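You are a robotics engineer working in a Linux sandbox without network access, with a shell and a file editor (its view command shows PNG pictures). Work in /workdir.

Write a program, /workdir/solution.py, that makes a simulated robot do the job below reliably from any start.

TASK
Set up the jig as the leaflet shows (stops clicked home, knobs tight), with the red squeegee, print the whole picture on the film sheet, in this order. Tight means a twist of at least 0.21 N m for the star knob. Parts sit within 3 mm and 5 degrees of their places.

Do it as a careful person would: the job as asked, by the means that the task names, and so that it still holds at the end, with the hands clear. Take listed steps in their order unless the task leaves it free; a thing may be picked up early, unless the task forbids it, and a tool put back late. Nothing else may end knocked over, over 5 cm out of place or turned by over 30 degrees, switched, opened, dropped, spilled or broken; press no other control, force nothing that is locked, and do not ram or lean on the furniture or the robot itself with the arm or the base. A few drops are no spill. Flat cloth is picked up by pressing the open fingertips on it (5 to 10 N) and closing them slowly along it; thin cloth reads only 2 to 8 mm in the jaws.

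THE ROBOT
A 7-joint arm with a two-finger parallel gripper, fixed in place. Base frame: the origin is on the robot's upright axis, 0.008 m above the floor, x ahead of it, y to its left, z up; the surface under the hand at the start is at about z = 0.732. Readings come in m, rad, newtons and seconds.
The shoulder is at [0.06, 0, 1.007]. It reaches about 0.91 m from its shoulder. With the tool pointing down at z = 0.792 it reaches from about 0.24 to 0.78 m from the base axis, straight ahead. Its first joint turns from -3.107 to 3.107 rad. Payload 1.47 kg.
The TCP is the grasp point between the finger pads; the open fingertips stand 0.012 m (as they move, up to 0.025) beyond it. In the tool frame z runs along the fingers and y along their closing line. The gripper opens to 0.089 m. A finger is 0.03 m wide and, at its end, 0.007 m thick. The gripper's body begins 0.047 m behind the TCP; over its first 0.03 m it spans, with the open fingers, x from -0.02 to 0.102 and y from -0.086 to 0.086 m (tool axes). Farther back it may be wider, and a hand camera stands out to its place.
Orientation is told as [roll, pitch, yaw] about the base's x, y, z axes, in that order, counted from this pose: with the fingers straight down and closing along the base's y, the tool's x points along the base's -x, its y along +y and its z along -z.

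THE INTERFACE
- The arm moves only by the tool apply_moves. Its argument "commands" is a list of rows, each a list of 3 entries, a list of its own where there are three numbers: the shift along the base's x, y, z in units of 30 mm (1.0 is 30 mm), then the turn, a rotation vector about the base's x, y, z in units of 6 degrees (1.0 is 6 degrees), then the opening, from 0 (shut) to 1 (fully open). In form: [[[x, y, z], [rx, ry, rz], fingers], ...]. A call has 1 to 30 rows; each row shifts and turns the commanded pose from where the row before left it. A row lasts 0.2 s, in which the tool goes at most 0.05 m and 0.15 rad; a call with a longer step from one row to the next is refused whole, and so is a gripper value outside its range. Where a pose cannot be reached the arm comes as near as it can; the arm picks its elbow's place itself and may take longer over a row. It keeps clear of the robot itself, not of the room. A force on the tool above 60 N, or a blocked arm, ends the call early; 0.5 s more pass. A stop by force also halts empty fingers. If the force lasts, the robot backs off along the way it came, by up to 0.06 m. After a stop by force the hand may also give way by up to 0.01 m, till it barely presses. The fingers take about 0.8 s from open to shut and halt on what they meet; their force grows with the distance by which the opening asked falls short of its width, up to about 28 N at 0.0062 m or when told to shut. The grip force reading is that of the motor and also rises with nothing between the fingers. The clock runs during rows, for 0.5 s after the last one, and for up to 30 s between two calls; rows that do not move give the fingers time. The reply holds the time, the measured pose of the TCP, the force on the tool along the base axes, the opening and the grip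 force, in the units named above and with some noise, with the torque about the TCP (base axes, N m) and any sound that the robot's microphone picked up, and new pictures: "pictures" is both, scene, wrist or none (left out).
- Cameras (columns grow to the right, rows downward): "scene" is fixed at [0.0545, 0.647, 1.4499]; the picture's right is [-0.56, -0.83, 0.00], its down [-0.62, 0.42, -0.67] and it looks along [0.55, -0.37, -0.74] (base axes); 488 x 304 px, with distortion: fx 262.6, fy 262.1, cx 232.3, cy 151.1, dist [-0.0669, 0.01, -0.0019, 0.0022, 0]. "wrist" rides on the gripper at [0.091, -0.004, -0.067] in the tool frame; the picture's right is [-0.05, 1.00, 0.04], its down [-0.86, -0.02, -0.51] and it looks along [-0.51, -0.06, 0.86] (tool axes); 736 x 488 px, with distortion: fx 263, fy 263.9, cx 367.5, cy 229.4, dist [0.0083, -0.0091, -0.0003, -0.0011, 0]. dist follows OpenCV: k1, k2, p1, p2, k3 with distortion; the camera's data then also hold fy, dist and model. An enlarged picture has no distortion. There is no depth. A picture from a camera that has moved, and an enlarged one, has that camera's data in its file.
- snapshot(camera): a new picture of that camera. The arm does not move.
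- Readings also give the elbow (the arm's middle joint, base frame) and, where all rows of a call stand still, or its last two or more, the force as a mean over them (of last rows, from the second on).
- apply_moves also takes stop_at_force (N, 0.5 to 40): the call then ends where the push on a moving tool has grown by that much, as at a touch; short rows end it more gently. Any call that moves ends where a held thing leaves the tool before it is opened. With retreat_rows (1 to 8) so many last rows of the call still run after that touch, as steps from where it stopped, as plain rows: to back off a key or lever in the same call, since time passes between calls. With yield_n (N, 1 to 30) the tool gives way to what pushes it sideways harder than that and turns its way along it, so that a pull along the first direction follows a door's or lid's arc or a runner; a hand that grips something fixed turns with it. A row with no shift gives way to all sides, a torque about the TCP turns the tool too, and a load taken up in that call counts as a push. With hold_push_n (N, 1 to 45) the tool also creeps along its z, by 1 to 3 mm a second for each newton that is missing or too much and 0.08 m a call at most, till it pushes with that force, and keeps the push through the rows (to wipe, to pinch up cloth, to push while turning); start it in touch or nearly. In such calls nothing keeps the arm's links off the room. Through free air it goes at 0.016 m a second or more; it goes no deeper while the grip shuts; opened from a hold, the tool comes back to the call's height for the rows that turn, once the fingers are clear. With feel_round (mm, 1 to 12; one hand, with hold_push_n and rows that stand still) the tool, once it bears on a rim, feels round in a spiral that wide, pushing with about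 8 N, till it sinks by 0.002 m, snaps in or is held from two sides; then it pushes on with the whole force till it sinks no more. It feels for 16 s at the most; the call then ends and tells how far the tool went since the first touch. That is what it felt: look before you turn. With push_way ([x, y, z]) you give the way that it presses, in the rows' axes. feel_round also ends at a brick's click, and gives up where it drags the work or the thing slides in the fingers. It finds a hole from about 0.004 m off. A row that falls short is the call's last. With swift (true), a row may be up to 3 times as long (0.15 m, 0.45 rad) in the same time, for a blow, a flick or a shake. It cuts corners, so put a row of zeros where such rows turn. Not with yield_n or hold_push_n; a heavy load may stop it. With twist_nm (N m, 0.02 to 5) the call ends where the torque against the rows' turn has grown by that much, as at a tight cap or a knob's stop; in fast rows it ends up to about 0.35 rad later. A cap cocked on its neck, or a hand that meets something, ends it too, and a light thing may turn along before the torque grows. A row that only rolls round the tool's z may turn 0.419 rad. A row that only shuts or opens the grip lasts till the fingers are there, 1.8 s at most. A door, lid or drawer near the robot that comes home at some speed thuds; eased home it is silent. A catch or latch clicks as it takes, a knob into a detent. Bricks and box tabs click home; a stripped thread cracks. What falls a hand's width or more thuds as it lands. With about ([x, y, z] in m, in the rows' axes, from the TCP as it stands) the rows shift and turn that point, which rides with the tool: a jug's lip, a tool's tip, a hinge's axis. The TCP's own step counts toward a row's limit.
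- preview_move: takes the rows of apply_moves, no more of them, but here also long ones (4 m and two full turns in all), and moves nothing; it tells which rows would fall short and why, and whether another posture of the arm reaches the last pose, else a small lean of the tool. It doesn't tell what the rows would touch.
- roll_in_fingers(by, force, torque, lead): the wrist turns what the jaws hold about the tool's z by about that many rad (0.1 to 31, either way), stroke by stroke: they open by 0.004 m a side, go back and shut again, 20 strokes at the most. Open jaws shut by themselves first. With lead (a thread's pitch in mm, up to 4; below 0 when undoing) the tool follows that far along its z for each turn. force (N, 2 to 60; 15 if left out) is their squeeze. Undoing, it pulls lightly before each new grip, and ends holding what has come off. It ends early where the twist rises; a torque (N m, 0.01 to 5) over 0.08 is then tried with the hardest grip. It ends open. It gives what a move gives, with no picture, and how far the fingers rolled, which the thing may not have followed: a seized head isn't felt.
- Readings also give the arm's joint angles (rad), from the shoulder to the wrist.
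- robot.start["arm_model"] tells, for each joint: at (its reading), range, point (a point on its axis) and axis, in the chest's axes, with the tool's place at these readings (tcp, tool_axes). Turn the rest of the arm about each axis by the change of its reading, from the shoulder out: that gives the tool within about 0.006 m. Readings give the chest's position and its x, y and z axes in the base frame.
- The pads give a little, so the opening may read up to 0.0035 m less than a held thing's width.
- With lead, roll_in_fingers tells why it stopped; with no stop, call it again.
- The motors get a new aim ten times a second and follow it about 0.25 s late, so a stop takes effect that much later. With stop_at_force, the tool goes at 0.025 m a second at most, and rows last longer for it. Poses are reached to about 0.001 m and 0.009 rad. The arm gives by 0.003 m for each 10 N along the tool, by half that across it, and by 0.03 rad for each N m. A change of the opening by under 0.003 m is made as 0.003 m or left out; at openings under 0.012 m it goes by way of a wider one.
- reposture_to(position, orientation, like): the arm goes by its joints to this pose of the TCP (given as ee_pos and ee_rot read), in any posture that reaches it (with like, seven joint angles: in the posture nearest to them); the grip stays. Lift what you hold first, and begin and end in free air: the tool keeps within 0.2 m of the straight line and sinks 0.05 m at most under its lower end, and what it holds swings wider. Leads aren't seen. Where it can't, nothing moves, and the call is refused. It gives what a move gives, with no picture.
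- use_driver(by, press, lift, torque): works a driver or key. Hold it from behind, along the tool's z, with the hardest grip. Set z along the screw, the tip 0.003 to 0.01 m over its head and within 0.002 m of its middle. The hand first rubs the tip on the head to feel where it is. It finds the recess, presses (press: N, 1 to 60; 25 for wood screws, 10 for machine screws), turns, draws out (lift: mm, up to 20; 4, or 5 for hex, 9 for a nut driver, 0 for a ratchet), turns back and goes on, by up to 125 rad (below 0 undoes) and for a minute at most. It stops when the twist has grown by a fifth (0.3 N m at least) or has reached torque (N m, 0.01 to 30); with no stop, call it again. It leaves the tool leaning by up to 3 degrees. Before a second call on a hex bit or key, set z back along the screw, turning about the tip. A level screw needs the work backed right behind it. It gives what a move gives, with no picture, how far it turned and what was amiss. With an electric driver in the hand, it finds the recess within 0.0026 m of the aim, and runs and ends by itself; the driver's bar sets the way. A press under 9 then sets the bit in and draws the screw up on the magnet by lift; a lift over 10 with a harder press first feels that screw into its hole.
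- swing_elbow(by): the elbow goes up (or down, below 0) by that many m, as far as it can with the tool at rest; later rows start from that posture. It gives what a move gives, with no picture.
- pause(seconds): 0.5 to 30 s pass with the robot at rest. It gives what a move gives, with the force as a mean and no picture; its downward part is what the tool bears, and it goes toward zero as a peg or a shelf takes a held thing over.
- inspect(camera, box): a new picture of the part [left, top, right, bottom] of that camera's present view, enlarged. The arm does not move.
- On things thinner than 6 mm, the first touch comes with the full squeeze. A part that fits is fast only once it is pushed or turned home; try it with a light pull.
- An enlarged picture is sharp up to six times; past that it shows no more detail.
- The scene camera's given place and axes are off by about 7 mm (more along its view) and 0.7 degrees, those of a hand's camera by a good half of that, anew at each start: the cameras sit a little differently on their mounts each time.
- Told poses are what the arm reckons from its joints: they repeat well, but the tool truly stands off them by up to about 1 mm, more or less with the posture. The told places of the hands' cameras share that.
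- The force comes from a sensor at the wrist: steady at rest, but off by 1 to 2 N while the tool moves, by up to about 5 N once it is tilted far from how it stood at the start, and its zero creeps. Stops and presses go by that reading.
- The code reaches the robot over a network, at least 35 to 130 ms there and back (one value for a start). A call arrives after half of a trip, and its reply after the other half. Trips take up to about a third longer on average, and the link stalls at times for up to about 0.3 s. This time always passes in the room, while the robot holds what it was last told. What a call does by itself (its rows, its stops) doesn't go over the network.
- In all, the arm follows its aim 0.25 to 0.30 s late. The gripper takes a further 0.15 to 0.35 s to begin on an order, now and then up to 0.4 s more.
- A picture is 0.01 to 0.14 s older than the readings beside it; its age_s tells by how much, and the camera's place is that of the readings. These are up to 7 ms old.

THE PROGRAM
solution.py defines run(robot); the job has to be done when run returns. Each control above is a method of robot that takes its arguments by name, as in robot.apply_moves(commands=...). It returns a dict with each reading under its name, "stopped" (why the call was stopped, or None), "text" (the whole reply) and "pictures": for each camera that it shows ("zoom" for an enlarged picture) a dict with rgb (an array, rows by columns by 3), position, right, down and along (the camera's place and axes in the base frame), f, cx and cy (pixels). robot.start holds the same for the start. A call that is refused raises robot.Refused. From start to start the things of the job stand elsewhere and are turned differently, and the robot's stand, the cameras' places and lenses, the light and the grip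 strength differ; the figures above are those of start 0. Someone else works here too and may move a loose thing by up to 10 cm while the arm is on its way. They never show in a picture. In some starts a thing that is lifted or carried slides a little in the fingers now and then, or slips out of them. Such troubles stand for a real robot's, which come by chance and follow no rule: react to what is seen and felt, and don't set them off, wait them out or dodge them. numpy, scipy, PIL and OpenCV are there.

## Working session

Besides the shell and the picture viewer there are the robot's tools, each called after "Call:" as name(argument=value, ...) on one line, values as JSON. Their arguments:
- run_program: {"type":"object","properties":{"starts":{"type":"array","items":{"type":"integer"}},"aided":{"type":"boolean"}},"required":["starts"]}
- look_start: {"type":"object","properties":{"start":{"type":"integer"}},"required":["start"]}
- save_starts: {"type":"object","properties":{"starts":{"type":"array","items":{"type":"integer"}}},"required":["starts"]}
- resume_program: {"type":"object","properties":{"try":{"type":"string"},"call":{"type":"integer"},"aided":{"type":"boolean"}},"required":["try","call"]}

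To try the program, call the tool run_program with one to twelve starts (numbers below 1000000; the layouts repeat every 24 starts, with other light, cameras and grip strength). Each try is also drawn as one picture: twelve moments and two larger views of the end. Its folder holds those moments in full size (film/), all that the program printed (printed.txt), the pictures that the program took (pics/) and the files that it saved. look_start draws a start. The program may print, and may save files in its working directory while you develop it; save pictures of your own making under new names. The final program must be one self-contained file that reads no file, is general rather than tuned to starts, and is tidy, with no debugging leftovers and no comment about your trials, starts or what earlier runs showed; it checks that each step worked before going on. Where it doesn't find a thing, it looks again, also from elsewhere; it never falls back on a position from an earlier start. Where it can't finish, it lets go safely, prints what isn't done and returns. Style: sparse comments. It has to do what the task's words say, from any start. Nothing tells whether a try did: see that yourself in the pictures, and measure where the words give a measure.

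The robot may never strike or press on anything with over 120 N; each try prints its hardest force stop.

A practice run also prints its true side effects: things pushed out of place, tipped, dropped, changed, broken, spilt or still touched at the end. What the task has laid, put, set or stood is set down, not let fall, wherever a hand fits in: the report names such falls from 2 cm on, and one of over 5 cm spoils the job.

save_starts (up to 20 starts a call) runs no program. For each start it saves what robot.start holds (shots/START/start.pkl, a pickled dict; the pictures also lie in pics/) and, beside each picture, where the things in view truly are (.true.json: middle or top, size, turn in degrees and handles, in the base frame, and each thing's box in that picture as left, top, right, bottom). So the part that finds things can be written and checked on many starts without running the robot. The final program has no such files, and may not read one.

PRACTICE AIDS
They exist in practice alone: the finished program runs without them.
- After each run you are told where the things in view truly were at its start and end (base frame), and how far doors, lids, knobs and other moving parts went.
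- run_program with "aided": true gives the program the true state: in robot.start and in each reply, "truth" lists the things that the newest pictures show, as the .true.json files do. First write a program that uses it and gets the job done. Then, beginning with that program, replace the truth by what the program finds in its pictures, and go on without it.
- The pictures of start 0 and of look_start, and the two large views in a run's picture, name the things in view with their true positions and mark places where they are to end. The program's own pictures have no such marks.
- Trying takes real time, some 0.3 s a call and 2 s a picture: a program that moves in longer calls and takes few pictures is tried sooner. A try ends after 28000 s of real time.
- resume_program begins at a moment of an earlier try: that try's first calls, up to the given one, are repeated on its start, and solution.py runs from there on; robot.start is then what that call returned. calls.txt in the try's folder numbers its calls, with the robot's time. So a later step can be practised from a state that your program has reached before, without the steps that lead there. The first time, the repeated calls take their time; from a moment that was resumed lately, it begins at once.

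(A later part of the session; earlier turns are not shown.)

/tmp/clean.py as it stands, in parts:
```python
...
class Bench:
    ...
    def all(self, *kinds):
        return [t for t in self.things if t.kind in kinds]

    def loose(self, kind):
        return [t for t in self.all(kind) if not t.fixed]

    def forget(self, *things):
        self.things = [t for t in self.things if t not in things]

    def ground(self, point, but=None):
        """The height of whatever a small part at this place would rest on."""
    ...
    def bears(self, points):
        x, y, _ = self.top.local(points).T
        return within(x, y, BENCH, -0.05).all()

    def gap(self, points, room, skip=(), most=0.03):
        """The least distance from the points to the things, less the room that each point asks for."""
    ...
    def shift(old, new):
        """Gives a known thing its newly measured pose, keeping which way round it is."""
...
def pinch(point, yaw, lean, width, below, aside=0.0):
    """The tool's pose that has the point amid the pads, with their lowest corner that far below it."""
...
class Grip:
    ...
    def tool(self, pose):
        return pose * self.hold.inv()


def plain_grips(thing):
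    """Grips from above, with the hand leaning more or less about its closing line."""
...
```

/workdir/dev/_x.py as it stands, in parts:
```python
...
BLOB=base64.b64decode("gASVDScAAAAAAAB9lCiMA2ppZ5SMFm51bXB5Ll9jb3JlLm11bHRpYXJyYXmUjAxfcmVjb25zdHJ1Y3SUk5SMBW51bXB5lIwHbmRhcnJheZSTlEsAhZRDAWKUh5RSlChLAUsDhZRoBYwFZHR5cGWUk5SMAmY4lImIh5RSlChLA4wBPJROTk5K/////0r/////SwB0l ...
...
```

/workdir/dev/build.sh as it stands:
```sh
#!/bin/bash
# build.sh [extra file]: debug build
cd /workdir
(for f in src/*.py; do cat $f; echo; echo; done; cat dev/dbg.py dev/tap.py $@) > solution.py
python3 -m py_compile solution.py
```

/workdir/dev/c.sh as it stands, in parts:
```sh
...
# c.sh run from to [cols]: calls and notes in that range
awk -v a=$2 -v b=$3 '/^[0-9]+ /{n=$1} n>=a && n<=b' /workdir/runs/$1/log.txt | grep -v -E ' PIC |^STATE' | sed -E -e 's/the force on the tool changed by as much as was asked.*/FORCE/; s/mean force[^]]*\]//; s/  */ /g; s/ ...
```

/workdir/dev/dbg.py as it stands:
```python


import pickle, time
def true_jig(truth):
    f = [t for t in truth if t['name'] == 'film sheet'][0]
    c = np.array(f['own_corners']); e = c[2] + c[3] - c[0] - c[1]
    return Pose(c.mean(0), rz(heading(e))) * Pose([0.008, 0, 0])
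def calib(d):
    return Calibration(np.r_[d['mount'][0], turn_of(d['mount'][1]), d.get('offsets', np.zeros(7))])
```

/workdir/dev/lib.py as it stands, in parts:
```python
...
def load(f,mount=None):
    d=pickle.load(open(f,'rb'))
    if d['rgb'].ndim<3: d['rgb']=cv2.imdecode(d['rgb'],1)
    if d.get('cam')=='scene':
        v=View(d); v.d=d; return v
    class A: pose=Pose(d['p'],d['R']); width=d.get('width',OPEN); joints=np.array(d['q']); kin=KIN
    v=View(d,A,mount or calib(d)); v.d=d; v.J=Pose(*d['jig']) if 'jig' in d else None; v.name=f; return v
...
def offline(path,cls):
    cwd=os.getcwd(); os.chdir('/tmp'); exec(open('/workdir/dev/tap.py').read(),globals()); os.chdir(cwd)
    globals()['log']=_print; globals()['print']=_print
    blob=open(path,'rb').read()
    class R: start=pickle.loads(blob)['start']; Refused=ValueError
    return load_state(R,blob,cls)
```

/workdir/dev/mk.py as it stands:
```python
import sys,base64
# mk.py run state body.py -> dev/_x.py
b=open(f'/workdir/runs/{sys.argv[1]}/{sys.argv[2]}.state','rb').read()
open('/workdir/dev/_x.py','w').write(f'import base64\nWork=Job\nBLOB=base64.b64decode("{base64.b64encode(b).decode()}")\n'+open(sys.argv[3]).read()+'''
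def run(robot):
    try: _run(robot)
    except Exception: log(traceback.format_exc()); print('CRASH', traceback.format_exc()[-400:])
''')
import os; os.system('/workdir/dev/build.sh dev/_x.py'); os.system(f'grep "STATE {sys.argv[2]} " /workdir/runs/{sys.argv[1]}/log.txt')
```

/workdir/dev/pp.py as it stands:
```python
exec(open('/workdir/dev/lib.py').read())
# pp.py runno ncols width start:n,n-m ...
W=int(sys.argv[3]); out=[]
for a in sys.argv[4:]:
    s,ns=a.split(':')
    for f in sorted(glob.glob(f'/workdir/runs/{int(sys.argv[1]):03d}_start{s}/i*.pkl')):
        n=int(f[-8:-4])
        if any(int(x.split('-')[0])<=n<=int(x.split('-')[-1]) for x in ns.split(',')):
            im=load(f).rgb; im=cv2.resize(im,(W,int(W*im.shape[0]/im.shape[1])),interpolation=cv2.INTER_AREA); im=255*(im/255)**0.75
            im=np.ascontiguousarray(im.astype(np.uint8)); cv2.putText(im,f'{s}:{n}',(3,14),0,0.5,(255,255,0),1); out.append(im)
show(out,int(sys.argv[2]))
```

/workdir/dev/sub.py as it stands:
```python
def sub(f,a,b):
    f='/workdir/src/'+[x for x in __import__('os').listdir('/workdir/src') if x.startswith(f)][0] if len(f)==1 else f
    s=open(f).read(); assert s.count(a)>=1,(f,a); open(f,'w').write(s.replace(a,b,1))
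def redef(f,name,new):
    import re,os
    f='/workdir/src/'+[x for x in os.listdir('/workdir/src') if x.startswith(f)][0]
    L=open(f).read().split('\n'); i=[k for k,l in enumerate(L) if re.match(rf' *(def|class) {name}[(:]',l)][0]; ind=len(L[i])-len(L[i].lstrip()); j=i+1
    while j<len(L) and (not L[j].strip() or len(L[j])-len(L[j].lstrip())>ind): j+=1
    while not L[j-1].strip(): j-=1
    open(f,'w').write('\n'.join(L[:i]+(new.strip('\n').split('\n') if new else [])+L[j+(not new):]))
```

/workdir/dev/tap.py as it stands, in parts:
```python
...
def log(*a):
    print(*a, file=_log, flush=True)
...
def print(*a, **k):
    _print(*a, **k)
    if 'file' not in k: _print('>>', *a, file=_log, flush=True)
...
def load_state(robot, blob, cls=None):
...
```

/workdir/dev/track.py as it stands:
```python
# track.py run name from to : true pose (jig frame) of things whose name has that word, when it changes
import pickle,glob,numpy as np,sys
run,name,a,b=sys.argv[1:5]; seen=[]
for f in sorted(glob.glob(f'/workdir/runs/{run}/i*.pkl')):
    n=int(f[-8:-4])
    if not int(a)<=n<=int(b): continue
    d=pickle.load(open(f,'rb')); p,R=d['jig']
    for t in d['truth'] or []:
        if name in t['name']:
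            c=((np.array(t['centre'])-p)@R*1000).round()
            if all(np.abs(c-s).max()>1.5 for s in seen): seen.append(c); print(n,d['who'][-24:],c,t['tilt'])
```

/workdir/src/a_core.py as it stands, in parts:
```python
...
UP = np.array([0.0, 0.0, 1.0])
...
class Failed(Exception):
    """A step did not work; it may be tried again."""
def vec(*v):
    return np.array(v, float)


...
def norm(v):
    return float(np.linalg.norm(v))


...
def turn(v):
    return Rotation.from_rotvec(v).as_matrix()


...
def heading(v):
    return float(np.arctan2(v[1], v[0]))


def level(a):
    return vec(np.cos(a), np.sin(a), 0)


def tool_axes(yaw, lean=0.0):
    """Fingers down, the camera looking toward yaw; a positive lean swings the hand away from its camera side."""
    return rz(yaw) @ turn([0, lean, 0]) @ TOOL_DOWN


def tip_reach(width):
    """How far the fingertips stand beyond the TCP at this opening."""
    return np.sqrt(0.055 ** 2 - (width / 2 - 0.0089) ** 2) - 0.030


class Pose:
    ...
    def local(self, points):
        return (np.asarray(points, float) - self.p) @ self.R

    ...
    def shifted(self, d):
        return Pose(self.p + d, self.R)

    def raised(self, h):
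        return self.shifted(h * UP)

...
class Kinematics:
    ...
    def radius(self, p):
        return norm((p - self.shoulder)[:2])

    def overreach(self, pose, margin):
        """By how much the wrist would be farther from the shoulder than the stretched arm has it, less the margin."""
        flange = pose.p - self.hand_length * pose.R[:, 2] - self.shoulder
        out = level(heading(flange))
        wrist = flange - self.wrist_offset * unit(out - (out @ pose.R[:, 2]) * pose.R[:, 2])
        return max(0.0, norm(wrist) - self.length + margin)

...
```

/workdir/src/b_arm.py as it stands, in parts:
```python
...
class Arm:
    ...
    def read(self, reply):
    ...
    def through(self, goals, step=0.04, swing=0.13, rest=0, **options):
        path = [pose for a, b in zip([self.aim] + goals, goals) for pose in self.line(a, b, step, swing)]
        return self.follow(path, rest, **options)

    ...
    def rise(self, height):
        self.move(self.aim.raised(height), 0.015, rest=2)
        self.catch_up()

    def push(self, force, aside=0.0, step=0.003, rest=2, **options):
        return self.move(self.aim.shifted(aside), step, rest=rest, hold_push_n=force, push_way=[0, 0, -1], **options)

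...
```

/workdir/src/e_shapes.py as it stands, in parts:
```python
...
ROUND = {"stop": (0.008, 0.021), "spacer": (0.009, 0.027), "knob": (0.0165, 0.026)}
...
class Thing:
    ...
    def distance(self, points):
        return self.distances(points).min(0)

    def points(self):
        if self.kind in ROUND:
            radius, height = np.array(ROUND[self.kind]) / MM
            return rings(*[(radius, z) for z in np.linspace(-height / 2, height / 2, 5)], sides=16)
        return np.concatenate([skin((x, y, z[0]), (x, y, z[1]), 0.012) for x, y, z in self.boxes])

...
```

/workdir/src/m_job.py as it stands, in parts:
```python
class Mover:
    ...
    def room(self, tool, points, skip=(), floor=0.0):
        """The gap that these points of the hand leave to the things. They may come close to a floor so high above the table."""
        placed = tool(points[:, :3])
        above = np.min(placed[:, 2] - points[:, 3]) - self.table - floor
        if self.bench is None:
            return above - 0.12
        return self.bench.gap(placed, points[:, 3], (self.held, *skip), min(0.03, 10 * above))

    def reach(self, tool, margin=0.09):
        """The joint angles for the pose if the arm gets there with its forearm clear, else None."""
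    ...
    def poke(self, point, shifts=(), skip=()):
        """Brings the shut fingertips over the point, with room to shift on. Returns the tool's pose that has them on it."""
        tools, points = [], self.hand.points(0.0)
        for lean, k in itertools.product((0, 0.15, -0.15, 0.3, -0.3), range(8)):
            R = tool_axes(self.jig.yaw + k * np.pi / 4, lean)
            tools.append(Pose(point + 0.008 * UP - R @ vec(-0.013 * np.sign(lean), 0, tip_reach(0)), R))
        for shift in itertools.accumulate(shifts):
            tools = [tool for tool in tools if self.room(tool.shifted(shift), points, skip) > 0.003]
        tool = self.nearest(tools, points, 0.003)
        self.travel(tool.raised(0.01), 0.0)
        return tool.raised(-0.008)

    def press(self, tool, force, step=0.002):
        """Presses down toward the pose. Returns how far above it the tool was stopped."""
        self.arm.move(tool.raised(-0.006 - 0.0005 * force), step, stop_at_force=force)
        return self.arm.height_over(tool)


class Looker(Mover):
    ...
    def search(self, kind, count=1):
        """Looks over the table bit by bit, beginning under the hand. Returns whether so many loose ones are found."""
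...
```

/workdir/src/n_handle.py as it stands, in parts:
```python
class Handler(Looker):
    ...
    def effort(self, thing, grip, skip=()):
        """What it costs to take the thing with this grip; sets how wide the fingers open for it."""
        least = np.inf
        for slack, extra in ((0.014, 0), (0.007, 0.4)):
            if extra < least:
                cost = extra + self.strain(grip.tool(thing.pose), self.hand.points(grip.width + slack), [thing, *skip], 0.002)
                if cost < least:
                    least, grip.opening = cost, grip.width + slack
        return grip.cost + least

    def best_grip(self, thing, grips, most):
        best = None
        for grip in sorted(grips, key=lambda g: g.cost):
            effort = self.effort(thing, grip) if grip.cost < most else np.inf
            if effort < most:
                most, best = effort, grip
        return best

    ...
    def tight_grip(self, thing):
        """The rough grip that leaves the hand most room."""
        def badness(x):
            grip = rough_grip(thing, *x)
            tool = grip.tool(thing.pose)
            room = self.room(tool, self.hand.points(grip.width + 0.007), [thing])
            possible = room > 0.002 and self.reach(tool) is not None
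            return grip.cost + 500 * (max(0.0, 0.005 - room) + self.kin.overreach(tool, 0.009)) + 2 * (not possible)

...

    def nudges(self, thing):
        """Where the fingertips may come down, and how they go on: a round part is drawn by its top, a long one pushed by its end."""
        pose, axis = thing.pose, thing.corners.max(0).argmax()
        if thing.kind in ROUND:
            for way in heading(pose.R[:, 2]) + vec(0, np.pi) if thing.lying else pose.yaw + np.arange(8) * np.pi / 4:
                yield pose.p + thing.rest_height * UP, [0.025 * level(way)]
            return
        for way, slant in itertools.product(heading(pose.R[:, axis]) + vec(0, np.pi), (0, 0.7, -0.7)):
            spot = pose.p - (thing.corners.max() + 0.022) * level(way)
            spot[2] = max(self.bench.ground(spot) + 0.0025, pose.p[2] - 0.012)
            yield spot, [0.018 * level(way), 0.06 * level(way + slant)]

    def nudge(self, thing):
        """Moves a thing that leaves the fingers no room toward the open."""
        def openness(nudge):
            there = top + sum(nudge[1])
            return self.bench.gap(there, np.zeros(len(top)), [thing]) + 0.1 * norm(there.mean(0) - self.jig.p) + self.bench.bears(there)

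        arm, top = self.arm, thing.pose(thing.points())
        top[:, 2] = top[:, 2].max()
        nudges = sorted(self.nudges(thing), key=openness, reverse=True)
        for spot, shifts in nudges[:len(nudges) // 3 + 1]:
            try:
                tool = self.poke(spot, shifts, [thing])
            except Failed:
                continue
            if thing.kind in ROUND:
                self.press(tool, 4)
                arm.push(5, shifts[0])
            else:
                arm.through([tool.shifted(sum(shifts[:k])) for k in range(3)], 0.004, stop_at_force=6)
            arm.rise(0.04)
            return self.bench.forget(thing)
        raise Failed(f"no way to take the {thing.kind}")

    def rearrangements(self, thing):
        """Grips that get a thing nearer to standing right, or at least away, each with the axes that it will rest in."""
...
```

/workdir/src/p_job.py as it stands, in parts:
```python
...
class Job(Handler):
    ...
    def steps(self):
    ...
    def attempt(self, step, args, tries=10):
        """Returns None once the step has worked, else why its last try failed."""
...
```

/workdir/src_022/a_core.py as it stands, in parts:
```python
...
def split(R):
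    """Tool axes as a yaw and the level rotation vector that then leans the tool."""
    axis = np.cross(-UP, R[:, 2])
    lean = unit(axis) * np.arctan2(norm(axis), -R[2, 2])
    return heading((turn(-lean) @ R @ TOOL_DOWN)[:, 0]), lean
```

```bash
cd /workdir; for s in 241 245 247 250 251 261 262; do echo "== $s"; grep -n "FAILED" runs/058_start$s/log.txt | cut -c1-120 | head -5; done; n=$(grep -n "FAILED fit_knob" runs/058_start245/log.txt | head -1 | cut -d: -f1); sed -n "$((n-14)),$((n+8))p" runs/058_start245/log.txt | sed 's/fit_knob\/mount\/put_round\///; s/ T \[[^]]*\]//; s/ q \[[^]]*\]//; s/mean force[^]]*\]//; s/command=/n/' | cut -c1-190; python3 dev/track.py 058_start245 knob 0 2000
```

```text
== 241
373:FAILED mount the bar is not where it was
425:FAILED mount no way to take the bar
442:FAILED mount no way to take the bar
459:FAILED mount no way to take the bar
476:FAILED mount no way to take the bar
== 245
226:FAILED fit_stop the fingers missed the stop
702:FAILED fit_knob the knob is not where it was
913:FAILED fit_knob no knob is clearly seen
1030:FAILED fit_knob no knob is clearly seen
1147:FAILED fit_knob no knob is clearly seen
== 247
239:FAILED mount the arm did not arrive (stopped in row 4: the held thing left the tool; the commanded pose is now the m
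375:FAILED mount the arm did not arrive (stopped in row 3: the held thing left the tool; the commanded pose is now the m
== 250
112:FAILED fit_stop the arm did not arrive (the held thing left the tool; the commanded pose is now the measured one)
390:FAILED mount the spacer did not go on
482:FAILED mount the arm did not arrive (stopped in row 6: the held thing left the tool; the commanded pose is now the m
== 251
298:FAILED mount the arm did not arrive (stopped in row 5: the held thing left the tool; the commanded pose is now the m
350:FAILED mount the arm did not arrive (stopped in row 4: the held thing left the tool; the commanded pose is now the m
382:FAILED mount the arm did not arrive (stopped in row 4: the held thing left the tool; the commanded pose is now the m
410:FAILED mount the spacer is not where it was
562:FAILED mount the arm did not arrive (stopped in row 4: the held thing left the tool; the commanded pose is now the m
== 261
== 262
88:FAILED fit_stop the stop is not where it was
297:FAILED mount the arm did not arrive (stopped in row 4: the held thing left the tool; the commanded pose is now the m
STEP 14 knob 3
STATE s14 after call 552
553 1274s find/look_down/hover/travel/glide reposture_to  p [ -75.3 -216.8  115. ] r [-0.002, 0.449, -2.571] F [-0.2 -0.2  1.1] w0.0 g15.0
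554 1276s find/look_down/hover/travel/jaws  n1 p [ -74.8 -216.5  114.7] r [0.002, 0.448, -2.569] F [-0.5 -0.5  1.1] w88.8 g0.0 
555 1276s find/look_down/hover/travel/climb  n2 p [ -74.8 -216.5  114.8] r [0.002, 0.448, -2.569] F [-0.2 -0.5  1. ] w88.8 g0.1 
556 find/look_down PIC i0556
557 find/refit PIC i0557
fit knob 0.95 z 1.0 [-0.2 -0.4  0. ] TRUE-off jig [0.2 1.1 0.1] tilt 0
hole 1.0121446 TRUE-way 0.00
558 1283s take/travel/glide reposture_to  p [ -23.9 -232.1   51.8] r [-0.002, 0.002, -2.594] F [-0.6  0.1  1.2] w88.8 g0.2
559 1284s take/travel/jaws  n1 p [ -23.9 -231.8   51.8] r [-0.002, 0.002, -2.594] F [-0.5 -0.2  1.3] w42.9 g0.0 
560 1286s take/travel/climb  n2 p [ -23.9 -231.8   51.8] r [-0.002, 0.002, -2.594] F [-0.4 -0.   1.2] w42.9 g0.0 
561 take/recheck PIC i0561
fit knob 0.0 1.0 [0. 0. 0.] 0.0 TRUE-off jig [-88.3  34.3   0.1] tilt 0
FAILED fit_knob the knob is not where it was
562 snap PIC i0562
563 snap/scene_zoom PIC i0563
564 1287s let_go/jaws  n1 p [ -23.9 -231.8   51.8] r [-0.002, 0.002, -2.594] F [-0.6 -0.   1.2] w42.9 g0.0 
565 1289s let_go/rise/through  n7 p [ -24.2 -231.6  111.8] r [-0.002, 0.002, -2.594] F [-0.6 -0.6  0.7] w42.9 g0.0 
566 1291s fit_knob/mount/sits/fit_at/hover/travel/glide reposture_to  p [  31.5 -124.6  185.4] r [0.002, 0.45, -2.337] F [-0.3 -0.4  0.9] w42.9 g0.0
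567 1294s fit_knob/mount/sits/fit_at/hover/travel/jaws  n1 p [  31.8 -123.4  186.6] r [0.002, 0.452, -2.337] F [-0.4 -0.6  1.1] w88.8 g0.0 
568 1295s fit_knob/mount/sits/fit_at/hover/travel/climb  n2 p [  31.8 -123.5  186.5] r [0.002, 0.45, -2.337] F [-0.4 -0.5  0.9] w88.8 g0.0
569 fit_knob/mount/sits/fit_at PIC i0569
3 jig/views_from/look_down [355. 168. 745.] 0
3 jig/views_from/look_down [469. 264. 745.] 0
3 jig/views_from/look_down [407. 273. 745.] 0
3 jig/views_from/look_down [523. 316. 745.] 0
24 survey/find_leaflet [-170. -204.   -5.] 0
24 survey/find_leaflet [ -24. -230.   -5.] 0
24 survey/find_leaflet [ -56. -177.   -5.] 0
24 survey/find_leaflet [  51. -239.   -5.] 0
177 snap [-309.  -22. -745.] 180
419 put_round/find/look_down [ -45. -324.   -5.] 0
440 t_knob/mount/sits/fit_at [ 84. 127.  55.] 0
488 put_round/find/look_down [ 84. 127.  49.] 0
508 t_knob/mount/sits/fit_at [-86. 127.  55.] 0
556 put_round/find/look_down [-86. 127.  49.] 0
561 t/put_round/take/recheck [-112. -197.   -5.] 0
598 t_knob/mount/sits/fit_at [  85. -126.   55.] 0
646 rch/views_from/look_down [  85. -126.   49.] 0
```

```bash
cd /workdir && grep -n "thud\|heard" runs/058_start245/log.txt | cut -c1-60,200-330 | head; python3 - <<'EOF'
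import pickle,glob,numpy as np
for f in sorted(glob.glob('/workdir/runs/058_start245/i0[01]*.pkl')):
    d=pickle.load(open(f,'rb')); p,R=d['jig']
    for t in d['truth'] or []:
        c=((np.array(t['centre'])-p)@R*1000).round()
        if 'knob' in t['name'] and c[0]<-130 and int(f[-8:-4])>50: print(f[-8:-4],c,end='; ')
EOF
echo; n=226; sed -n "$((n-22)),$((n))p" runs/058_start245/log.txt | sed 's/fit_stop\/mount\/put_round\///; s/ T \[[^]]*\]//; s/mean force[^]]*\]//; s/command=/n/' | cut -c1-200
```

```text
133:101 201s fit_stop/push/through  command=3 hold_pu=35 pus0.   0.9  0.2] mean force: [-1.98, -3.88, 31.95] heard: snap
202:159 316s fit_stop/push/through  command=3 hold_pu=40 pus   0.9  0. ] mean force: [-2.53, -3.26, 37.95] heard: snap
225:176 358s fit_stop/mount/put_round/make_room/take/jaws  c.7 -2.2] mean force: [0.26, 0.1, 0.06] heard: thud, thud
307:244 472s fit_stop/push/through  command=3 hold_pu=35 pus0.   0.7  0.4] mean force: [-1.18, -4.53, 32.33] heard: snap
0051 [-170. -204.   -5.]; 0052 [-170. -204.   -5.]; 0056 [-170. -204.   -5.]; 0068 [-170. -204.   -5.]; 0069 [-170. -204.   -5.]; 0072 [-170. -204.   -5.]; 0077 [-170. -204.   -5.]; 0093 [-170. -204.   -5.]; 0107 [-170. -204.   -5.]; 0108 [-170. -204.   -5.]; 0111 [-170. -204.   -5.]; 0115 [-170. -204.   -5.]; 0128 [-170. -204.   -5.]; 0129 [-170. -204.   -5.]; 0134 [-170. -204.   -5.]; 0150 [-170. -204.   -5.]; 0165 [-170. -204.   -5.]; 0166 [-170. -204.   -5.]; 0169 [-170. -204.   -5.]; 0173 [-170. -204.   -5.]; 0177 [-309.  -22. -745.]; 0178 [-309.  -22. -745.]; 0185 [-309.  -22. -745.]; 0188 [-309.  -22. -745.]; 0191 [-309.  -22. -745.]; 0194 [-309.  -22. -745.]; 0195 [-309.  -22. -745.]; 0198 [-309.  -22. -745.]; 
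161 319s fit_stop/rise/through  n5 p [152.2 -59.6  82.7] r [0.002, 0.002, -2.264] F [ 0.3 -0.1  0.3] w0.0 g22.4 q [ 0.9  0.7  0.   1.4 -0.   1.   0. ] 
STEP 3 stop 3
STATE s3 after call 161
162 323s find/look_down/hover/travel/glide reposture_to  p [-171.2 -221.5  110.7] r [0.0, 0.456, -1.326] F [-0.  -0.4 -0.1] w0.0 g22.6 q [ 0.3 -0.2 -0.   2.7  0.6  0.8 -2. ]
163 325s find/look_down/hover/travel/jaws  n1 p [-171.  -221.3  110.6] r [0.0, 0.454, -1.327] F [ 0.1 -0.2 -0.2] w88.8 g0.0 q [ 0.3 -0.2 -0.   2.7  0.6  0.8 -2. ] 
164 326s find/look_down/hover/travel/climb  n2 p [-171.  -221.3  110.6] r [0.0, 0.454, -1.327] F [ 0.1 -0.3 -0.2] w88.8 g0.1 q [ 0.3 -0.2 -0.   2.7  0.6  0.8 -2. ] 
165 find/look_down PIC i0165
166 find/refit PIC i0166
fit stop 0.96 z 0.0 [ 0.3 -0.2  0. ] TRUE-off jig [-0.1  1.5  0.1] tilt 90
167 332s find/find_hole/travel/glide reposture_to  p [-154.  -128.6  106.4] r [0.002, -0.101, -0.394] F [ 0.1 -0.   0.4] w88.8 g0.0 q [ 0.8 -0.3  0.   2.7 -0.1  0.7 -1.9]
168 333s find/find_hole/travel/climb  n2 p [-153.8 -128.9  106.5] r [0.002, -0.099, -0.396] F [-0.1  0.2  0.5] w88.8 g0.1 q [ 0.8 -0.3  0.   2.7 -0.1  0.7 -1.9] 
169 find/find_hole/recheck PIC i0169
fit stop 0.97 0.79 [0.9 0.  0. ] 0.0 TRUE-off jig [-0.7  2.2  0.1] tilt 90
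hole 0.79200137 TRUE-way 1.00
170 349s make_room/take/travel/glide reposture_to  p [-147.6 -193.2   52.9] r [-0.299, 0.611, -1.829] F [0.4 0.  0.2] w88.8 g0.1 q [ 0.3  0.  -0.1  2.6  1.1  0.8 -2. ]
171 351s make_room/take/travel/jaws  n1 p [-147.5 -192.8   52.8] r [-0.299, 0.611, -1.826] F [-0.  -0.3  0. ] w31.7 g0.0 q [ 0.3  0.  -0.1  2.6  1.1  0.8 -2. ] 
172 352s make_room/take/travel/climb  n2 p [-147.5 -192.8   52.8] r [-0.299, 0.611, -1.826] F [-0.  -0.3  0. ] w31.7 g0.1 q [ 0.3  0.  -0.1  2.6  1.1  0.8 -2. ] 
173 make_room/take/recheck PIC i0173
fit stop 0.91 0.93 [-0.6 -0.1  0. ] 0.0 TRUE-off jig [0.3 1.1 0.1] tilt 90
174 355s make_room/take/through  n9 stop_at=6 p [-147.6 -193.2   15. ] r [-0.299, 0.611, -1.826] F [0.6 0.1 0.9] w31.7 g0.1 q [ 0.3  0.2 -0.   2.6  1.2  0.7 -2.2]
175 356s make_room/take/jaws  n1 p [-147.8 -192.9   14.8] r [-0.299, 0.611, -1.826] F [0.4 0.  0. ] w0.0 g22.7 q [ 0.3  0.2 -0.   2.6  1.2  0.7 -2.2]  stopped in row 1: the held thing left the tool; t
176 358s make_room/take/jaws  n1 p [-147.7 -193.1   14.9] r [-0.299, 0.611, -1.826] F [ 0.3 -0.2  0.3] w30.7 g0.2 q [ 0.3  0.2 -0.   2.6  1.2  0.7 -2.2]  heard: thud, thud
FAILED fit_stop the fingers missed the stop
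```

```bash
cd /workdir && python3 dev/pp.py 058 3 500 245:165,166,169,173,177,178; python3 dev/track.py 058_start245 stop 20 260; sed -n 60,120p src/i_grip.py; cat src/h_hand.py
```

```text
21 vey/find_jig/views_round [440. 299. 740.] 90
21 vey/find_jig/views_round [355. 209. 740.] 90
21 vey/find_jig/views_round [662. 397. 740.] 90
24 survey/find_leaflet [ -15. -186.  -10.] 90
24 survey/find_leaflet [-139. -178.  -10.] 90
24 survey/find_leaflet [ 202. -294.  -10.] 90
68 put_round/find/look_down [ -42. -548.  -10.] 88
93 t_stop/mount/sits/fit_at [153.  61.  12.] 0
107 put_round/find/look_down [153.  61.  10.] 0
128 put_round/find/look_down [ -40. -551.  -10.] 89
150 t_stop/mount/sits/fit_at [154. -59.  12.] 0
165 put_round/find/look_down [154. -59.  10.] 0
177 snap [ -95. -190.  -10.] 89
214 put_round/find/look_down [ -44. -548.  -10.] 89
236 t_stop/mount/sits/fit_at [ -1. 125.  12.] 0
250 ut_screen/find/look_down [ -0. 124.  10.] 0
def toppling_grips(thing):
    """Slanting grips on an upturned part, from which a quarter turn of the wrist lays it on its side."""
    width, below, aside = (0.018, 0.007, -0.010) if thing.kind == "knob" else (0.016, 0.013, -0.0135)
    grips = []
    for yaw in thing.pose.yaw + np.arange(0.5, 6) * np.pi / 3:
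        tool = pinch(thing.pose.p + 0.005 * UP, yaw, -0.55, width, below, aside)
        grips.append(Grip(thing, tool, width, 0))
        grips[-1].axes = turn(np.pi / 2 * tool.R[:, 1]) @ thing.pose.R
    return grips


def upending_grips(thing):
    """Slanting grips across the handle of a squeegee on its side, from which a quarter turn of the wrist sets it on end."""
    thing, grips = copy.copy(thing), []
    thing.pose = pose = Pose(thing.pose.p, upright(thing.pose.R, [np.sign(thing.pose.R[2, 0]), 0, 0]))
    for end, lean, along in itertools.product((1, -1), (0.8, 1.0, 0.65), (0, 0.02, -0.02)):
        tool = pinch(pose([0, along, 0.0135]) + 0.011 * UP, heading(end * pose.R[:, 1]), lean, 0.071, 0.007)
        grips.append(Grip(thing, tool, 0.071, abs(lean - 0.8) + 20 * abs(along)))
        grips[-1].axes = upright(pose.R, [0, end, 0])
    return grips


def rough_grip(thing, yaw, lean, tilt, aside, depth):
    """A grip askew, good only for getting a part out of a tight place; the last three run from -1 to 1."""
    point = thing.pose.p
    if thing.kind == "bar":
        yaw -= wrap(yaw - thing.pose.yaw, np.pi)
        below, sideways, along = 0.003, 0.0, 0.095 * aside
    else:
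        sideways, along = 0.4 * tilt, 0.012 * aside
        below = np.interp(depth, (-1, 1), (0.003, thing.rest_height - 0.0015) if thing.lying else (0.005, 0.009))
        point = point if thing.lying else point + (thing.rest_height - 0.004) * UP
    width = np.ptp(thing.pose(thing.corners) @ level(yaw + np.pi / 2))
    tool = Pose(point, turn(sideways * level(yaw))) * pinch(np.zeros(3), yaw, lean, width, below, along)
    askew = abs(np.sin(2 * (yaw - heading(thing.pose.R[:, 2])))) if thing.lying else 0.0
    return Grip(thing, tool, width, 0.3 * (abs(lean) + tilt ** 2 + aside ** 2 + askew) + 0.2 * (1 - depth), True)


def working_grips(thing):
    """The grips from which the thing can go to its place."""
    if thing.upside_down or thing.lying and thing.kind in ("spacer", "knob"):
        return []
    return raising_grips(thing) if thing.lying and thing.kind == "stop" else plain_grips(thing)


def righting_grips(thing):
    """The grips from which a thing that has no working grip can be set down so that it has one, or is nearer to that."""
    if thing.kind == "squeegee":
        return upending_grips(thing) if abs(thing.pose.R[2, 0]) > 0.5 else []
    return toppling_grips(thing) if thing.upside_down else [] if working_grips(thing) else raising_grips(thing)


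def upright(R, own=UP):
    """These axes, turned the shortest way till this direction in them points up."""
    return turn(unit(np.cross(R @ own, UP)) * np.arccos(np.clip(R[2] @ own, -1, 1))) @ R
def skin(near, far, gap):
    """Points on the surface between two rectangles across the tool's z, each as ((x0, x1), (y0, y1), z)."""
    low, high = (np.array([[r[0][k], r[1][k], r[2]] for r in (near, far)]) for k in (0, 1))
    spans = np.r_[np.abs(high - low).max(0)[:2], max(norm(low[1] - low[0]), norm(high[1] - high[0]))]
    s = np.stack(np.meshgrid(*[np.linspace(0, 1, int(span / gap) + 2) for span in spans]), -1).reshape(-1, 3)
    s = s[np.any((s == 0) | (s == 1), 1)]
    low, high = (ends[0] + s[:, 2:] * (ends[1] - ends[0]) for ends in (low, high))
    return low + s * (high - low)


class Hand:
    """The hand as points in the tool frame; the fourth column is the room that each should be given."""

    def __init__(self, bracket):
        def roomy(points, room):
            return np.c_[points, np.full(len(points), room)]

        def both(x, y):
            return (-x, x), (-y, y)

        body = np.r_[skin((*both(0.025, 0.05), -0.047), (*both(0.038, 0.05), -0.153), 0.008),
                     skin(((-0.056, -0.03), (-0.018, 0.018), -0.081), ((-0.056, -0.03), (-0.018, 0.018), -0.12), 0.008),
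                     bracket(skin((*both(0.014, 0.014), 0), (*both(0.014, 0.014), -0.028), 0.007))]
        stalk = np.linspace([0.035, 0, -0.12], bracket([0, 0, -0.014]), 12)
        wrist = rings((40, -155), (56, -168), (45, -185), (48, -205), (48, -225), (48, -245), (48, -265), (35, -290), sides=24)
        self.rigid = np.r_[roomy(body, 0.005), roomy(stalk, 0.014), roomy(wrist, 0.012)]
        self.known = {}

    def points(self, width):
        width = round(width, 3)
        if width not in self.known:
            tip, h = tip_reach(width), width / 2
            pad, back = ((-0.0155, 0.0155), (h, h + 0.007)), ((-0.009, 0.009), (h, h + 0.0145))
            finger = np.r_[skin(((-0.013, 0.013), pad[1], tip), (*pad, tip - 0.0025), 0.003),
                           skin((*pad, tip - 0.0025), (*pad, tip - 0.041), 0.004),
                           skin((*back, tip - 0.008), (*back, tip - 0.041), 0.005)]
            knee = h + 0.052 - 0.22 * h
            links = np.r_[skin(((-0.015, 0.015), (h + 0.002, h + 0.016), tip - 0.041),
                               ((-0.015, 0.015), (0.014 + 0.45 * h, 0.03 + 0.65 * h), -0.047), 0.006),
                          skin(((-0.007, 0.007), (h + 0.005, h + 0.018), tip - 0.045),
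                               ((-0.007, 0.007), (h + 0.02, knee), tip - 0.072), 0.006),
                          skin(((-0.007, 0.007), (0.04, knee), tip - 0.072), ((-0.007, 0.007), (0.04, knee), tip - 0.09), 0.008)]
            side = np.r_[np.c_[finger, np.zeros(len(finger))], np.c_[links, np.full(len(links), 0.002)]]
            self.known[width] = np.r_[side, side * [1, -1, 1, 1], self.rigid]
        return self.known[width]


def pinch(point, yaw, lean, width, below, aside=0.0):
    """The tool's pose that has the point amid the pads, with their lowest corner that far below it."""
    R, slant = tool_axes(yaw, lean), max(abs(lean), 1e-6)
    forward = level(yaw) if lean <= 0 else -level(yaw)
    front = min(below / np.tan(slant), 0.031 / np.cos(slant) - below * np.tan(slant))
    corner = point - below * UP - forward * (front - below * np.tan(slant)) / 2
    return Pose(corner + aside * level(yaw) - R @ vec(-0.0155 if lean > 0 else 0.0155, 0, tip_reach(width)), R)
```

View /workdir/v/a.png

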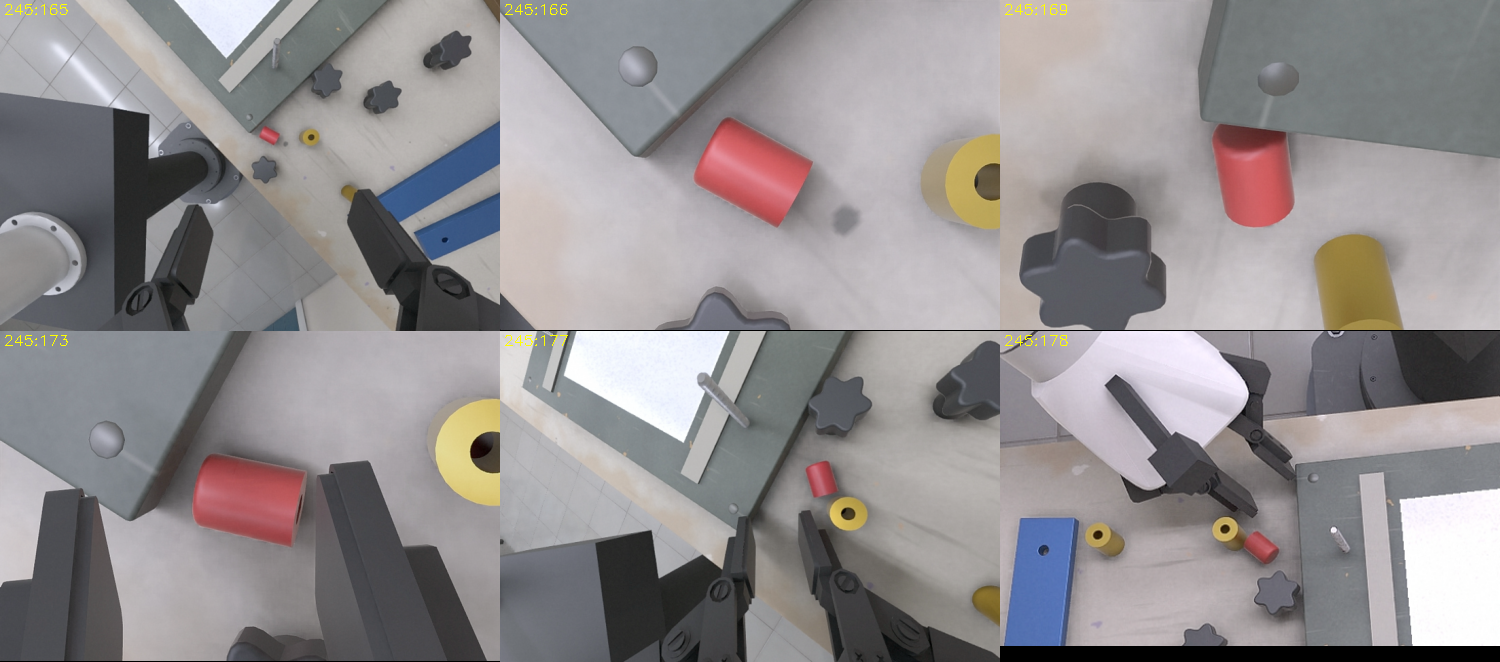

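```bash
cd /workdir && cat > /tmp/t.py <<'EOF'
exec(open('/workdir/dev/lib.py').read())
w=offline('/workdir/runs/058_start245/s3.state',Job); v=load('/workdir/runs/058_start245/i0177.pkl')
k=min(w.bench.all('knob'),key=lambda t:w.jig.local(t.pose.p)[0])
for wd in (.0317,.024,.016,.008,0):
    p=w.hand.points(wd); print(wd,round(1000*np.min(k.distance(v.tool(p[:,:3]))),1),end='; ')
EOF
python3 /tmp/t.py; echo; for f in runs/0{36,37,38,40,41,46,47,50,57,58}_*/log.txt; do grep -A1 "make_room/take/through" $f | grep "take/jaws" | sed "s/.* p \[/$(echo $f | cut -d/ -f2 | sed 's/_start/:/') [/; s/ F \[.*\] w/ w/; s/ q \[.*//"; done | awk '{print}' | cut -c1-90 | column -c 190
```

```text
STATE s0 after call 161
0.0317 3.2; 0.024 0.1; 0.016 -1.7; 0.008 -2.3; 0 -2.9; bash: column: command not found
```

```bash
cd /workdir && python3 - <<'EOF'
exec(open('/workdir/dev/sub.py').read())
sub('h','''        return self.known[width]
''','''        return self.known[width]

    def sweep(self, width):
        """The hand at this opening, and what its fingers pass through as they shut."""
        return np.concatenate([self.points(share * width)[:-len(self.rigid)] for share in (0, 0.5)] + [self.points(width)])
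''')
sub('n','''        least = np.inf
        for slack, extra''','''        least, shape = np.inf, self.hand.sweep if thing.kind in ROUND else self.hand.points
        for slack, extra''')
sub('n','''self.hand.points(grip.width + slack), [thing, *skip]''','''shape(grip.width + slack), [thing, *skip]''')
sub('n','''room = self.room(tool, self.hand.points(grip.width + 0.007), [thing])''','''room = self.room(tool, self.hand.sweep(grip.width + 0.007), [thing])''')
EOF
python3 - <<'EOF'
import glob,re
for f in sorted(glob.glob('/workdir/runs/0[3-5]*/log.txt')):
    if int(f.split('/')[-2][:3])<36: continue
    L=open(f).read().split('\n')
    for i,l in enumerate(L):
        if 'make_room/take/through' in l and 'take/jaws' in L[i+1]:
            r=eval(re.search(r' r (\[.*?\])',l)[1]); w=re.search(r' w([\d.]+)',L[i+1])[1]
            if abs(r[0])>.02: print(f.split('/')[-2].replace('_start',':'),r[:2],w,'FAIL' if any('FAILED' in x for x in L[i:i+10]) else '',end=' | ')
EOF
echo; sed -n '373,426p' runs/058_start241/log.txt | grep -v "glide\|climb\|jaws\|snap" | sed 's/mount\/put_bar\///; s/ T \[[^]]*\]//; s/mean force[^]]*\]//; s/command=/n/' | cut -c1-150 | tail -14; python3 dev/pp.py 058 2 640 241:$(sed -n '400,426p' runs/058_start241/log.txt | grep "refit PIC" | tail -1 | cut -d' ' -f1)
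```

```text
048:104 [-0.028, -0.124] 32.4  | 049:20 [-0.028, 0.646] 71.2  | 050:127 [-0.314, 0.616] 70.8  | 050:132 [0.026, 0.005] 23.7  | 050:139 [0.131, 0.201] 15.9  | 057:127 [0.143, 0.063] 16.5  | 057:128 [-0.044, -0.087] 32.9  | 057:2020 [0.082, 0.093] 18.5  | 057:2093 [-0.091, 0.035] 16.0  | 057:2093 [0.358, 0.55] 14.8  | 057:2096 [-0.033, -0.087] 32.5  | 058:243 [-0.026, -0.004] 16.0  | 058:243 [0.175, 0.475] 20.8  | 058:244 [-0.082, 0.318] 22.0  | 058:244 [0.079, 0.091] 18.4  | 058:245 [-0.089, 0.038] 15.8  | 058:245 [0.351, 0.562] 15.2  | 058:245 [-0.299, 0.611] 0.0 FAIL | 058:252 [-0.033, -0.007] 23.6  | 058:258 [0.062, 0.07] 24.4  | 058:259 [0.19, 0.131] 15.6  | 058:259 [-0.263, -0.101] 32.9  | 058:261 [-0.042, -0.007] 32.5  | 058:262 [0.072, 0.637] 16.8  | 
fit bar 0.96 0.5 [-0.3 -0.5 -0.3] 0.01 TRUE-off tool [ 0.7 -0.9 -0.4] tilt 0
slid 0.0009736732364831318 TRUE-off tool [ 0.3 -0.3 -0.1] tilt 0
314 560s slip_on/press/through  n12 stop_at=4 p [  0.5 127.   52.7] r [-0.002, 0.003, -3.103] F [ 0.6  0.2 -1. ] w40.0 g27.9 q [ 0.4  0.5  0.   1.8 -0
slip_on -0.0010023299696784171
316 564s release/rise/through  n6 p [ -0.1 126.9  97.6] r [0.0, 0.003, -3.103] F [-0.  -0.1 -0.1] w49.6 g0.0 q [ 0.4  0.4  0.   1.8 -0.   0.9  0.4] 
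320 mount/sits/fit_at PIC i0320
sits bar 1.0 0.00019143986018754777 TRUE-off jig [ 0.2  0.5 -1. ] tilt 0
STEP 10 bar 2
STATE s10 after call 320
323 find/look_down PIC i0323
   gone bar [ 194. -257.    4.] 1.0 0.42615073919296265
324 find/refit PIC i0324
fit bar 0.98 1.0 [-0.  0.  0.] 0.0 TRUE-off jig [ 0.6  0.5 -0. ] tilt 0
FAILED mount no way to take the bar
```

View /workdir/v/a.png

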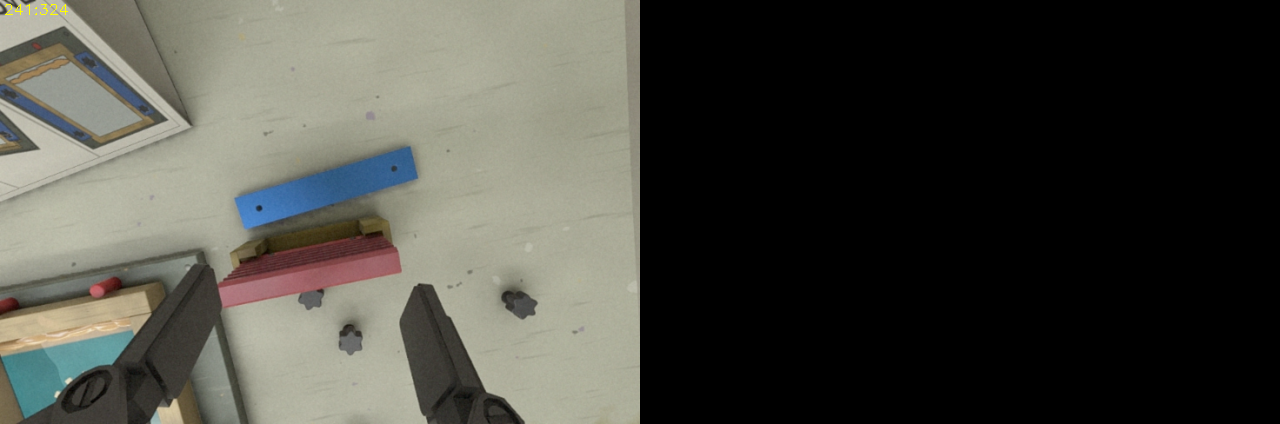

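```bash
cd /workdir && cat > /tmp/t.py <<'EOF'
exec(open('/workdir/dev/lib.py').read())
w=offline('/workdir/runs/058_start241/s10.state',Job)
bars=w.bench.loose('bar'); b=min(bars,key=lambda t:norm(t.pose.p[:2]-(.805,-.193))); w.bench.forget(*[x for x in bars if x is not b]); print(b.pose.p)
for side in (0,.05,.1,.15,.25):
    best=[]
    for flip,sg,lean,along in itertools.product((0,np.pi),(1,-1),np.arange(-.6,.61,.1),(-.105,-.095,.095,.105)):
        yaw=b.pose.yaw+flip; tool=Pose(b.pose.p,turn(sg*side*level(yaw)))*pinch(np.zeros(3),yaw,lean,.04,.003,along); tool=tool.raised(.03*side)
        best.append((round(w.kin.overreach(tool,.05)*1000-50,1),round(w.room(tool,w.hand.points(.047),[b])*1000,1),round(lean,1),along))
    print(side,sorted(best)[0],sorted(x for x in best if x[1]>2)[:2])
EOF
python3 /tmp/t.py; grep -h "nudge" runs/0*/log.txt | cut -c1-140 | head -5; grep -l nudge runs/0*/log.txt
```

```text
STATE s0 after call 320
[ 0.8047 -0.1934  0.754 ]
0 (-9.1, -5.9, -0.6, -0.105) [(49.6, 7.4, -0.4, 0.105), (49.6, 7.4, -0.4, 0.105)]
0.05 (-20.3, -7.4, -0.6, -0.105) [(38.6, 2.3, -0.4, 0.105), (38.6, 2.3, 0.4, -0.105)]
0.1 (-31.3, -9.5, -0.6, -0.105) [(36.6, 4.3, -0.3, 0.105), (36.6, 4.3, 0.3, -0.105)]
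0.15 (-42.4, -11.2, -0.5, -0.105) [(25.7, 3.2, -0.3, 0.105), (25.7, 3.2, 0.3, -0.105)]
0.25 (-50.0, -16.0, -0.3, -0.105) [(5.1, 2.4, -0.3, 0.105), (5.1, 2.4, 0.3, -0.105)]
576 1005s mount/put_bar/make_room/nudge/poke/travel/glide reposture_to  p [-119.5 -182.3   86.5] r [-0.005, -0.002, -3.133] F [-0.7  0.  -0.
577 1007s mount/put_bar/make_room/nudge/poke/travel/jaws  command=1 p [-118.3 -182.2   86.6] r [-0.004, -0.002, -3.131] F [-0.8  0.  -0.6] T
578 1008s mount/put_bar/make_room/nudge/poke/travel/climb  command=3 p [-118.4 -182.6   26.7] r [-0.004, -0.004, -3.131] F [-0.8  0.1 -0.2] 
579 1014s mount/put_bar/make_room/nudge/through  command=26 stop_at=6 p [ -39.7 -184.1    9.4] r [-0.004, -0.002, -3.131] F [-1.6  0.   0. ]
580 1015s mount/put_bar/make_room/nudge/rise/through  command=5 p [ -40.5 -183.8   48.5] r [-0.004, -0.002, -3.131] F [-0.4  0.1 -0.5] T [-0
runs/048_start104/log.txt
```

```bash
cd /workdir && cat > /tmp/t2.py <<'EOF'
exec(open('/workdir/dev/lib.py').read())
w=offline('/workdir/runs/058_start241/s10.state',Job)
bars=w.bench.loose('bar'); b=min(bars,key=lambda t:norm(t.pose.p[:2]-(.805,-.193))); w.bench.forget(*[x for x in bars if x is not b])
points=w.hand.points(0.0)
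for spot,shifts in w.nudges(b):
  for share in (1,.6):
    ok=[]
    for lean,k in itertools.product((0,.15,-.15,.3,-.3,.5,-.5,.75,-.75),range(16)):
        R=tool_axes(w.jig.yaw+k*np.pi/8,lean); tool=Pose(spot+0.008*UP-R@vec(-0.013*np.sign(lean),0,tip_reach(0)),R)
        T=[tool,tool.shifted(shifts[0]),tool.shifted(shifts[0]+share*shifts[1])]
        if all(w.room(t,points,[b]*(i>0))>.003 and w.reach(t) is not None for i,t in enumerate(T)): ok.append((lean,k))
    c=Thing('bar',b.pose.shifted(share*shifts[1])); w.held=b
    print(spot.round(3),(share*shifts[1]).round(3),ok,'grip after',bool(ok and (w.best_grip(c,plain_grips(c),3) or w.tight_grip(c)))); w.held=None
EOF
python3 /tmp/t2.py
```

```text
STATE s0 after call 320
[ 0.821 -0.324  0.752] [-0.008  0.06   0.   ] [] grip after False
[ 0.821 -0.324  0.752] [-0.005  0.036  0.   ] [] grip after False
[ 0.821 -0.324  0.752] [-0.044  0.041  0.   ] [] grip after False
[ 0.821 -0.324  0.752] [-0.027  0.024  0.   ] [] grip after False
[ 0.821 -0.324  0.752] [0.033 0.05  0.   ] [] grip after False
[ 0.821 -0.324  0.752] [0.02 0.03 0.  ] [] grip after False
[ 0.788 -0.063  0.752] [ 0.008 -0.06   0.   ] [] grip after False
[ 0.788 -0.063  0.752] [ 0.005 -0.036  0.   ] [] grip after False
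[ 0.788 -0.063  0.752] [ 0.044 -0.041  0.   ] [(0.75, 5)] grip after False
[ 0.788 -0.063  0.752] [ 0.027 -0.024  0.   ] [] grip after False
[ 0.788 -0.063  0.752] [-0.033 -0.05   0.   ] [] grip after False
[ 0.788 -0.063  0.752] [-0.02 -0.03  0.  ] [] grip after False
```

```bash
cd /workdir && cat > /tmp/t2.py <<'EOF'
exec(open('/workdir/dev/lib.py').read())
w=offline('/workdir/runs/058_start241/s10.state',Job)
bars=w.bench.loose('bar'); b=min(bars,key=lambda t:norm(t.pose.p[:2]-(.805,-.193))); w.bench.forget(*[x for x in bars if x is not b])
points=w.hand.points(0.0)
for along,j in itertools.product((-.098,.098),range(8)):
    spot=b.pose([along,0,.0045]); shift=.06*level(b.pose.yaw+j*np.pi/4); ok=[]
    for lean,k in itertools.product((0,.15,-.15,.3,-.3,.5,-.5,.7,-.7),range(16)):
        R=tool_axes(w.jig.yaw+k*np.pi/8,lean); tool=Pose(spot+0.008*UP-R@vec(-0.013*np.sign(lean),0,tip_reach(0)),R)
        if all(w.room(t,points,[b]*(i>0))>.003 and w.reach(t) is not None for i,t in enumerate([tool,tool.shifted(shift)])): ok.append((lean,k))
    c=Thing('bar',b.pose.shifted(shift)); w.held=b
    if ok: print(spot.round(3),shift.round(3),ok,'grip after',bool(ok and (w.best_grip(c,plain_grips(c),3) or w.tight_grip(c))))
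    w.held=None
EOF
python3 /tmp/t2.py
```

```text
STATE s0 after call 320
[ 0.817 -0.291  0.759] [-0.06  -0.008  0.   ] [(0.7, 9), (-0.7, 1)] grip after False
[ 0.817 -0.291  0.759] [-0.037 -0.047  0.   ] [(0.7, 9), (-0.7, 1)] grip after False
[ 0.792 -0.096  0.759] [-0.008  0.06   0.   ] [(0.15, 8), (0.15, 9)] grip after True
```

```bash
cd /workdir && python3 - <<'EOF'
exec(open('/workdir/dev/sub.py').read())
redef('n','nudges','''    def nudges(self, thing):
        """Where the fingertips may come down, and how they go on: drawing the thing by its top, or up to its end and on."""
        pose, top = thing.pose, thing.pose.p + thing.rest_height * UP
        if thing.kind in ROUND:
            for way in heading(pose.R[:, 2]) + vec(0, np.pi) if thing.lying else pose.yaw + np.arange(8) * np.pi / 4:
                yield top, [0.025 * level(way)]
            return
        for way in heading(pose.R[:, thing.corners.max(0).argmax()]) + vec(0, np.pi):
            spot = pose.p - (thing.corners.max() + 0.022) * level(way)
            spot[2] = max(self.bench.ground(spot) + 0.0025, pose.p[2] - 0.012)
            for slant in (0, 0.7, -0.7):
                yield spot, [0.018 * level(way), 0.06 * level(way + slant)]
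                if thing.rest_height < 0.013:
                    yield top + (thing.corners.max() - 0.012) * level(way), [0.06 * level(way + slant)]
''')
redef('n','nudge','''    def nudge(self, thing):
        """Moves a thing that leaves the fingers no room toward the open, and within reach."""
        def openness(nudge):
            there = top + nudge[1][-1]
            merit = 0.1 * norm(there.mean(0) - self.jig.p) - max(0.0, self.kin.radius(there.mean(0)) - 0.66)
            return self.bench.gap(there, np.zeros(len(top)), [thing]) + merit + self.bench.bears(there)

        arm, top = self.arm, thing.pose(thing.points())
        top[:, 2] = top[:, 2].max()
        nudges = sorted(self.nudges(thing), key=openness, reverse=True)
        for spot, shifts in nudges[:len(nudges) // 2]:
            try:
                tool = self.poke(spot, shifts, [thing])
            except Failed:
                continue
            if len(shifts) == 1:
                self.press(tool, 4)
                arm.push(5, shifts[0])
            else:
                arm.through([tool.shifted(sum(shifts[:k])) for k in range(3)], 0.004, stop_at_force=6)
            arm.rise(0.04)
            return self.bench.forget(thing)
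        raise Failed(f"no way to take the {thing.kind}")
''')
sub('m','''itertools.product((0, 0.15, -0.15, 0.3, -0.3), range(8)):''','''itertools.product((0, 0.15, -0.15, 0.3, -0.3) + (0.5, -0.5, 0.7, -0.7) * bool(shifts), range(8)):''')
sub('m','''if self.room(tool.shifted(shift), points, skip) > 0.003]''','''if self.room(tool.shifted(shift), points, skip) > 0.003
                     and self.reach(tool.shifted(shift)) is not None]''')
EOF
cat > /tmp/body.py <<'EOF'
def _run(robot):
    w=load_state(robot,BLOB); name,step,args=next(x for k,x in enumerate(w.steps()) if k==10); print(w.attempt(step,args(),3))
EOF
python3 dev/mk.py 058_start241 s10 /tmp/body.py
```

```text
STATE s10 after call 320
```

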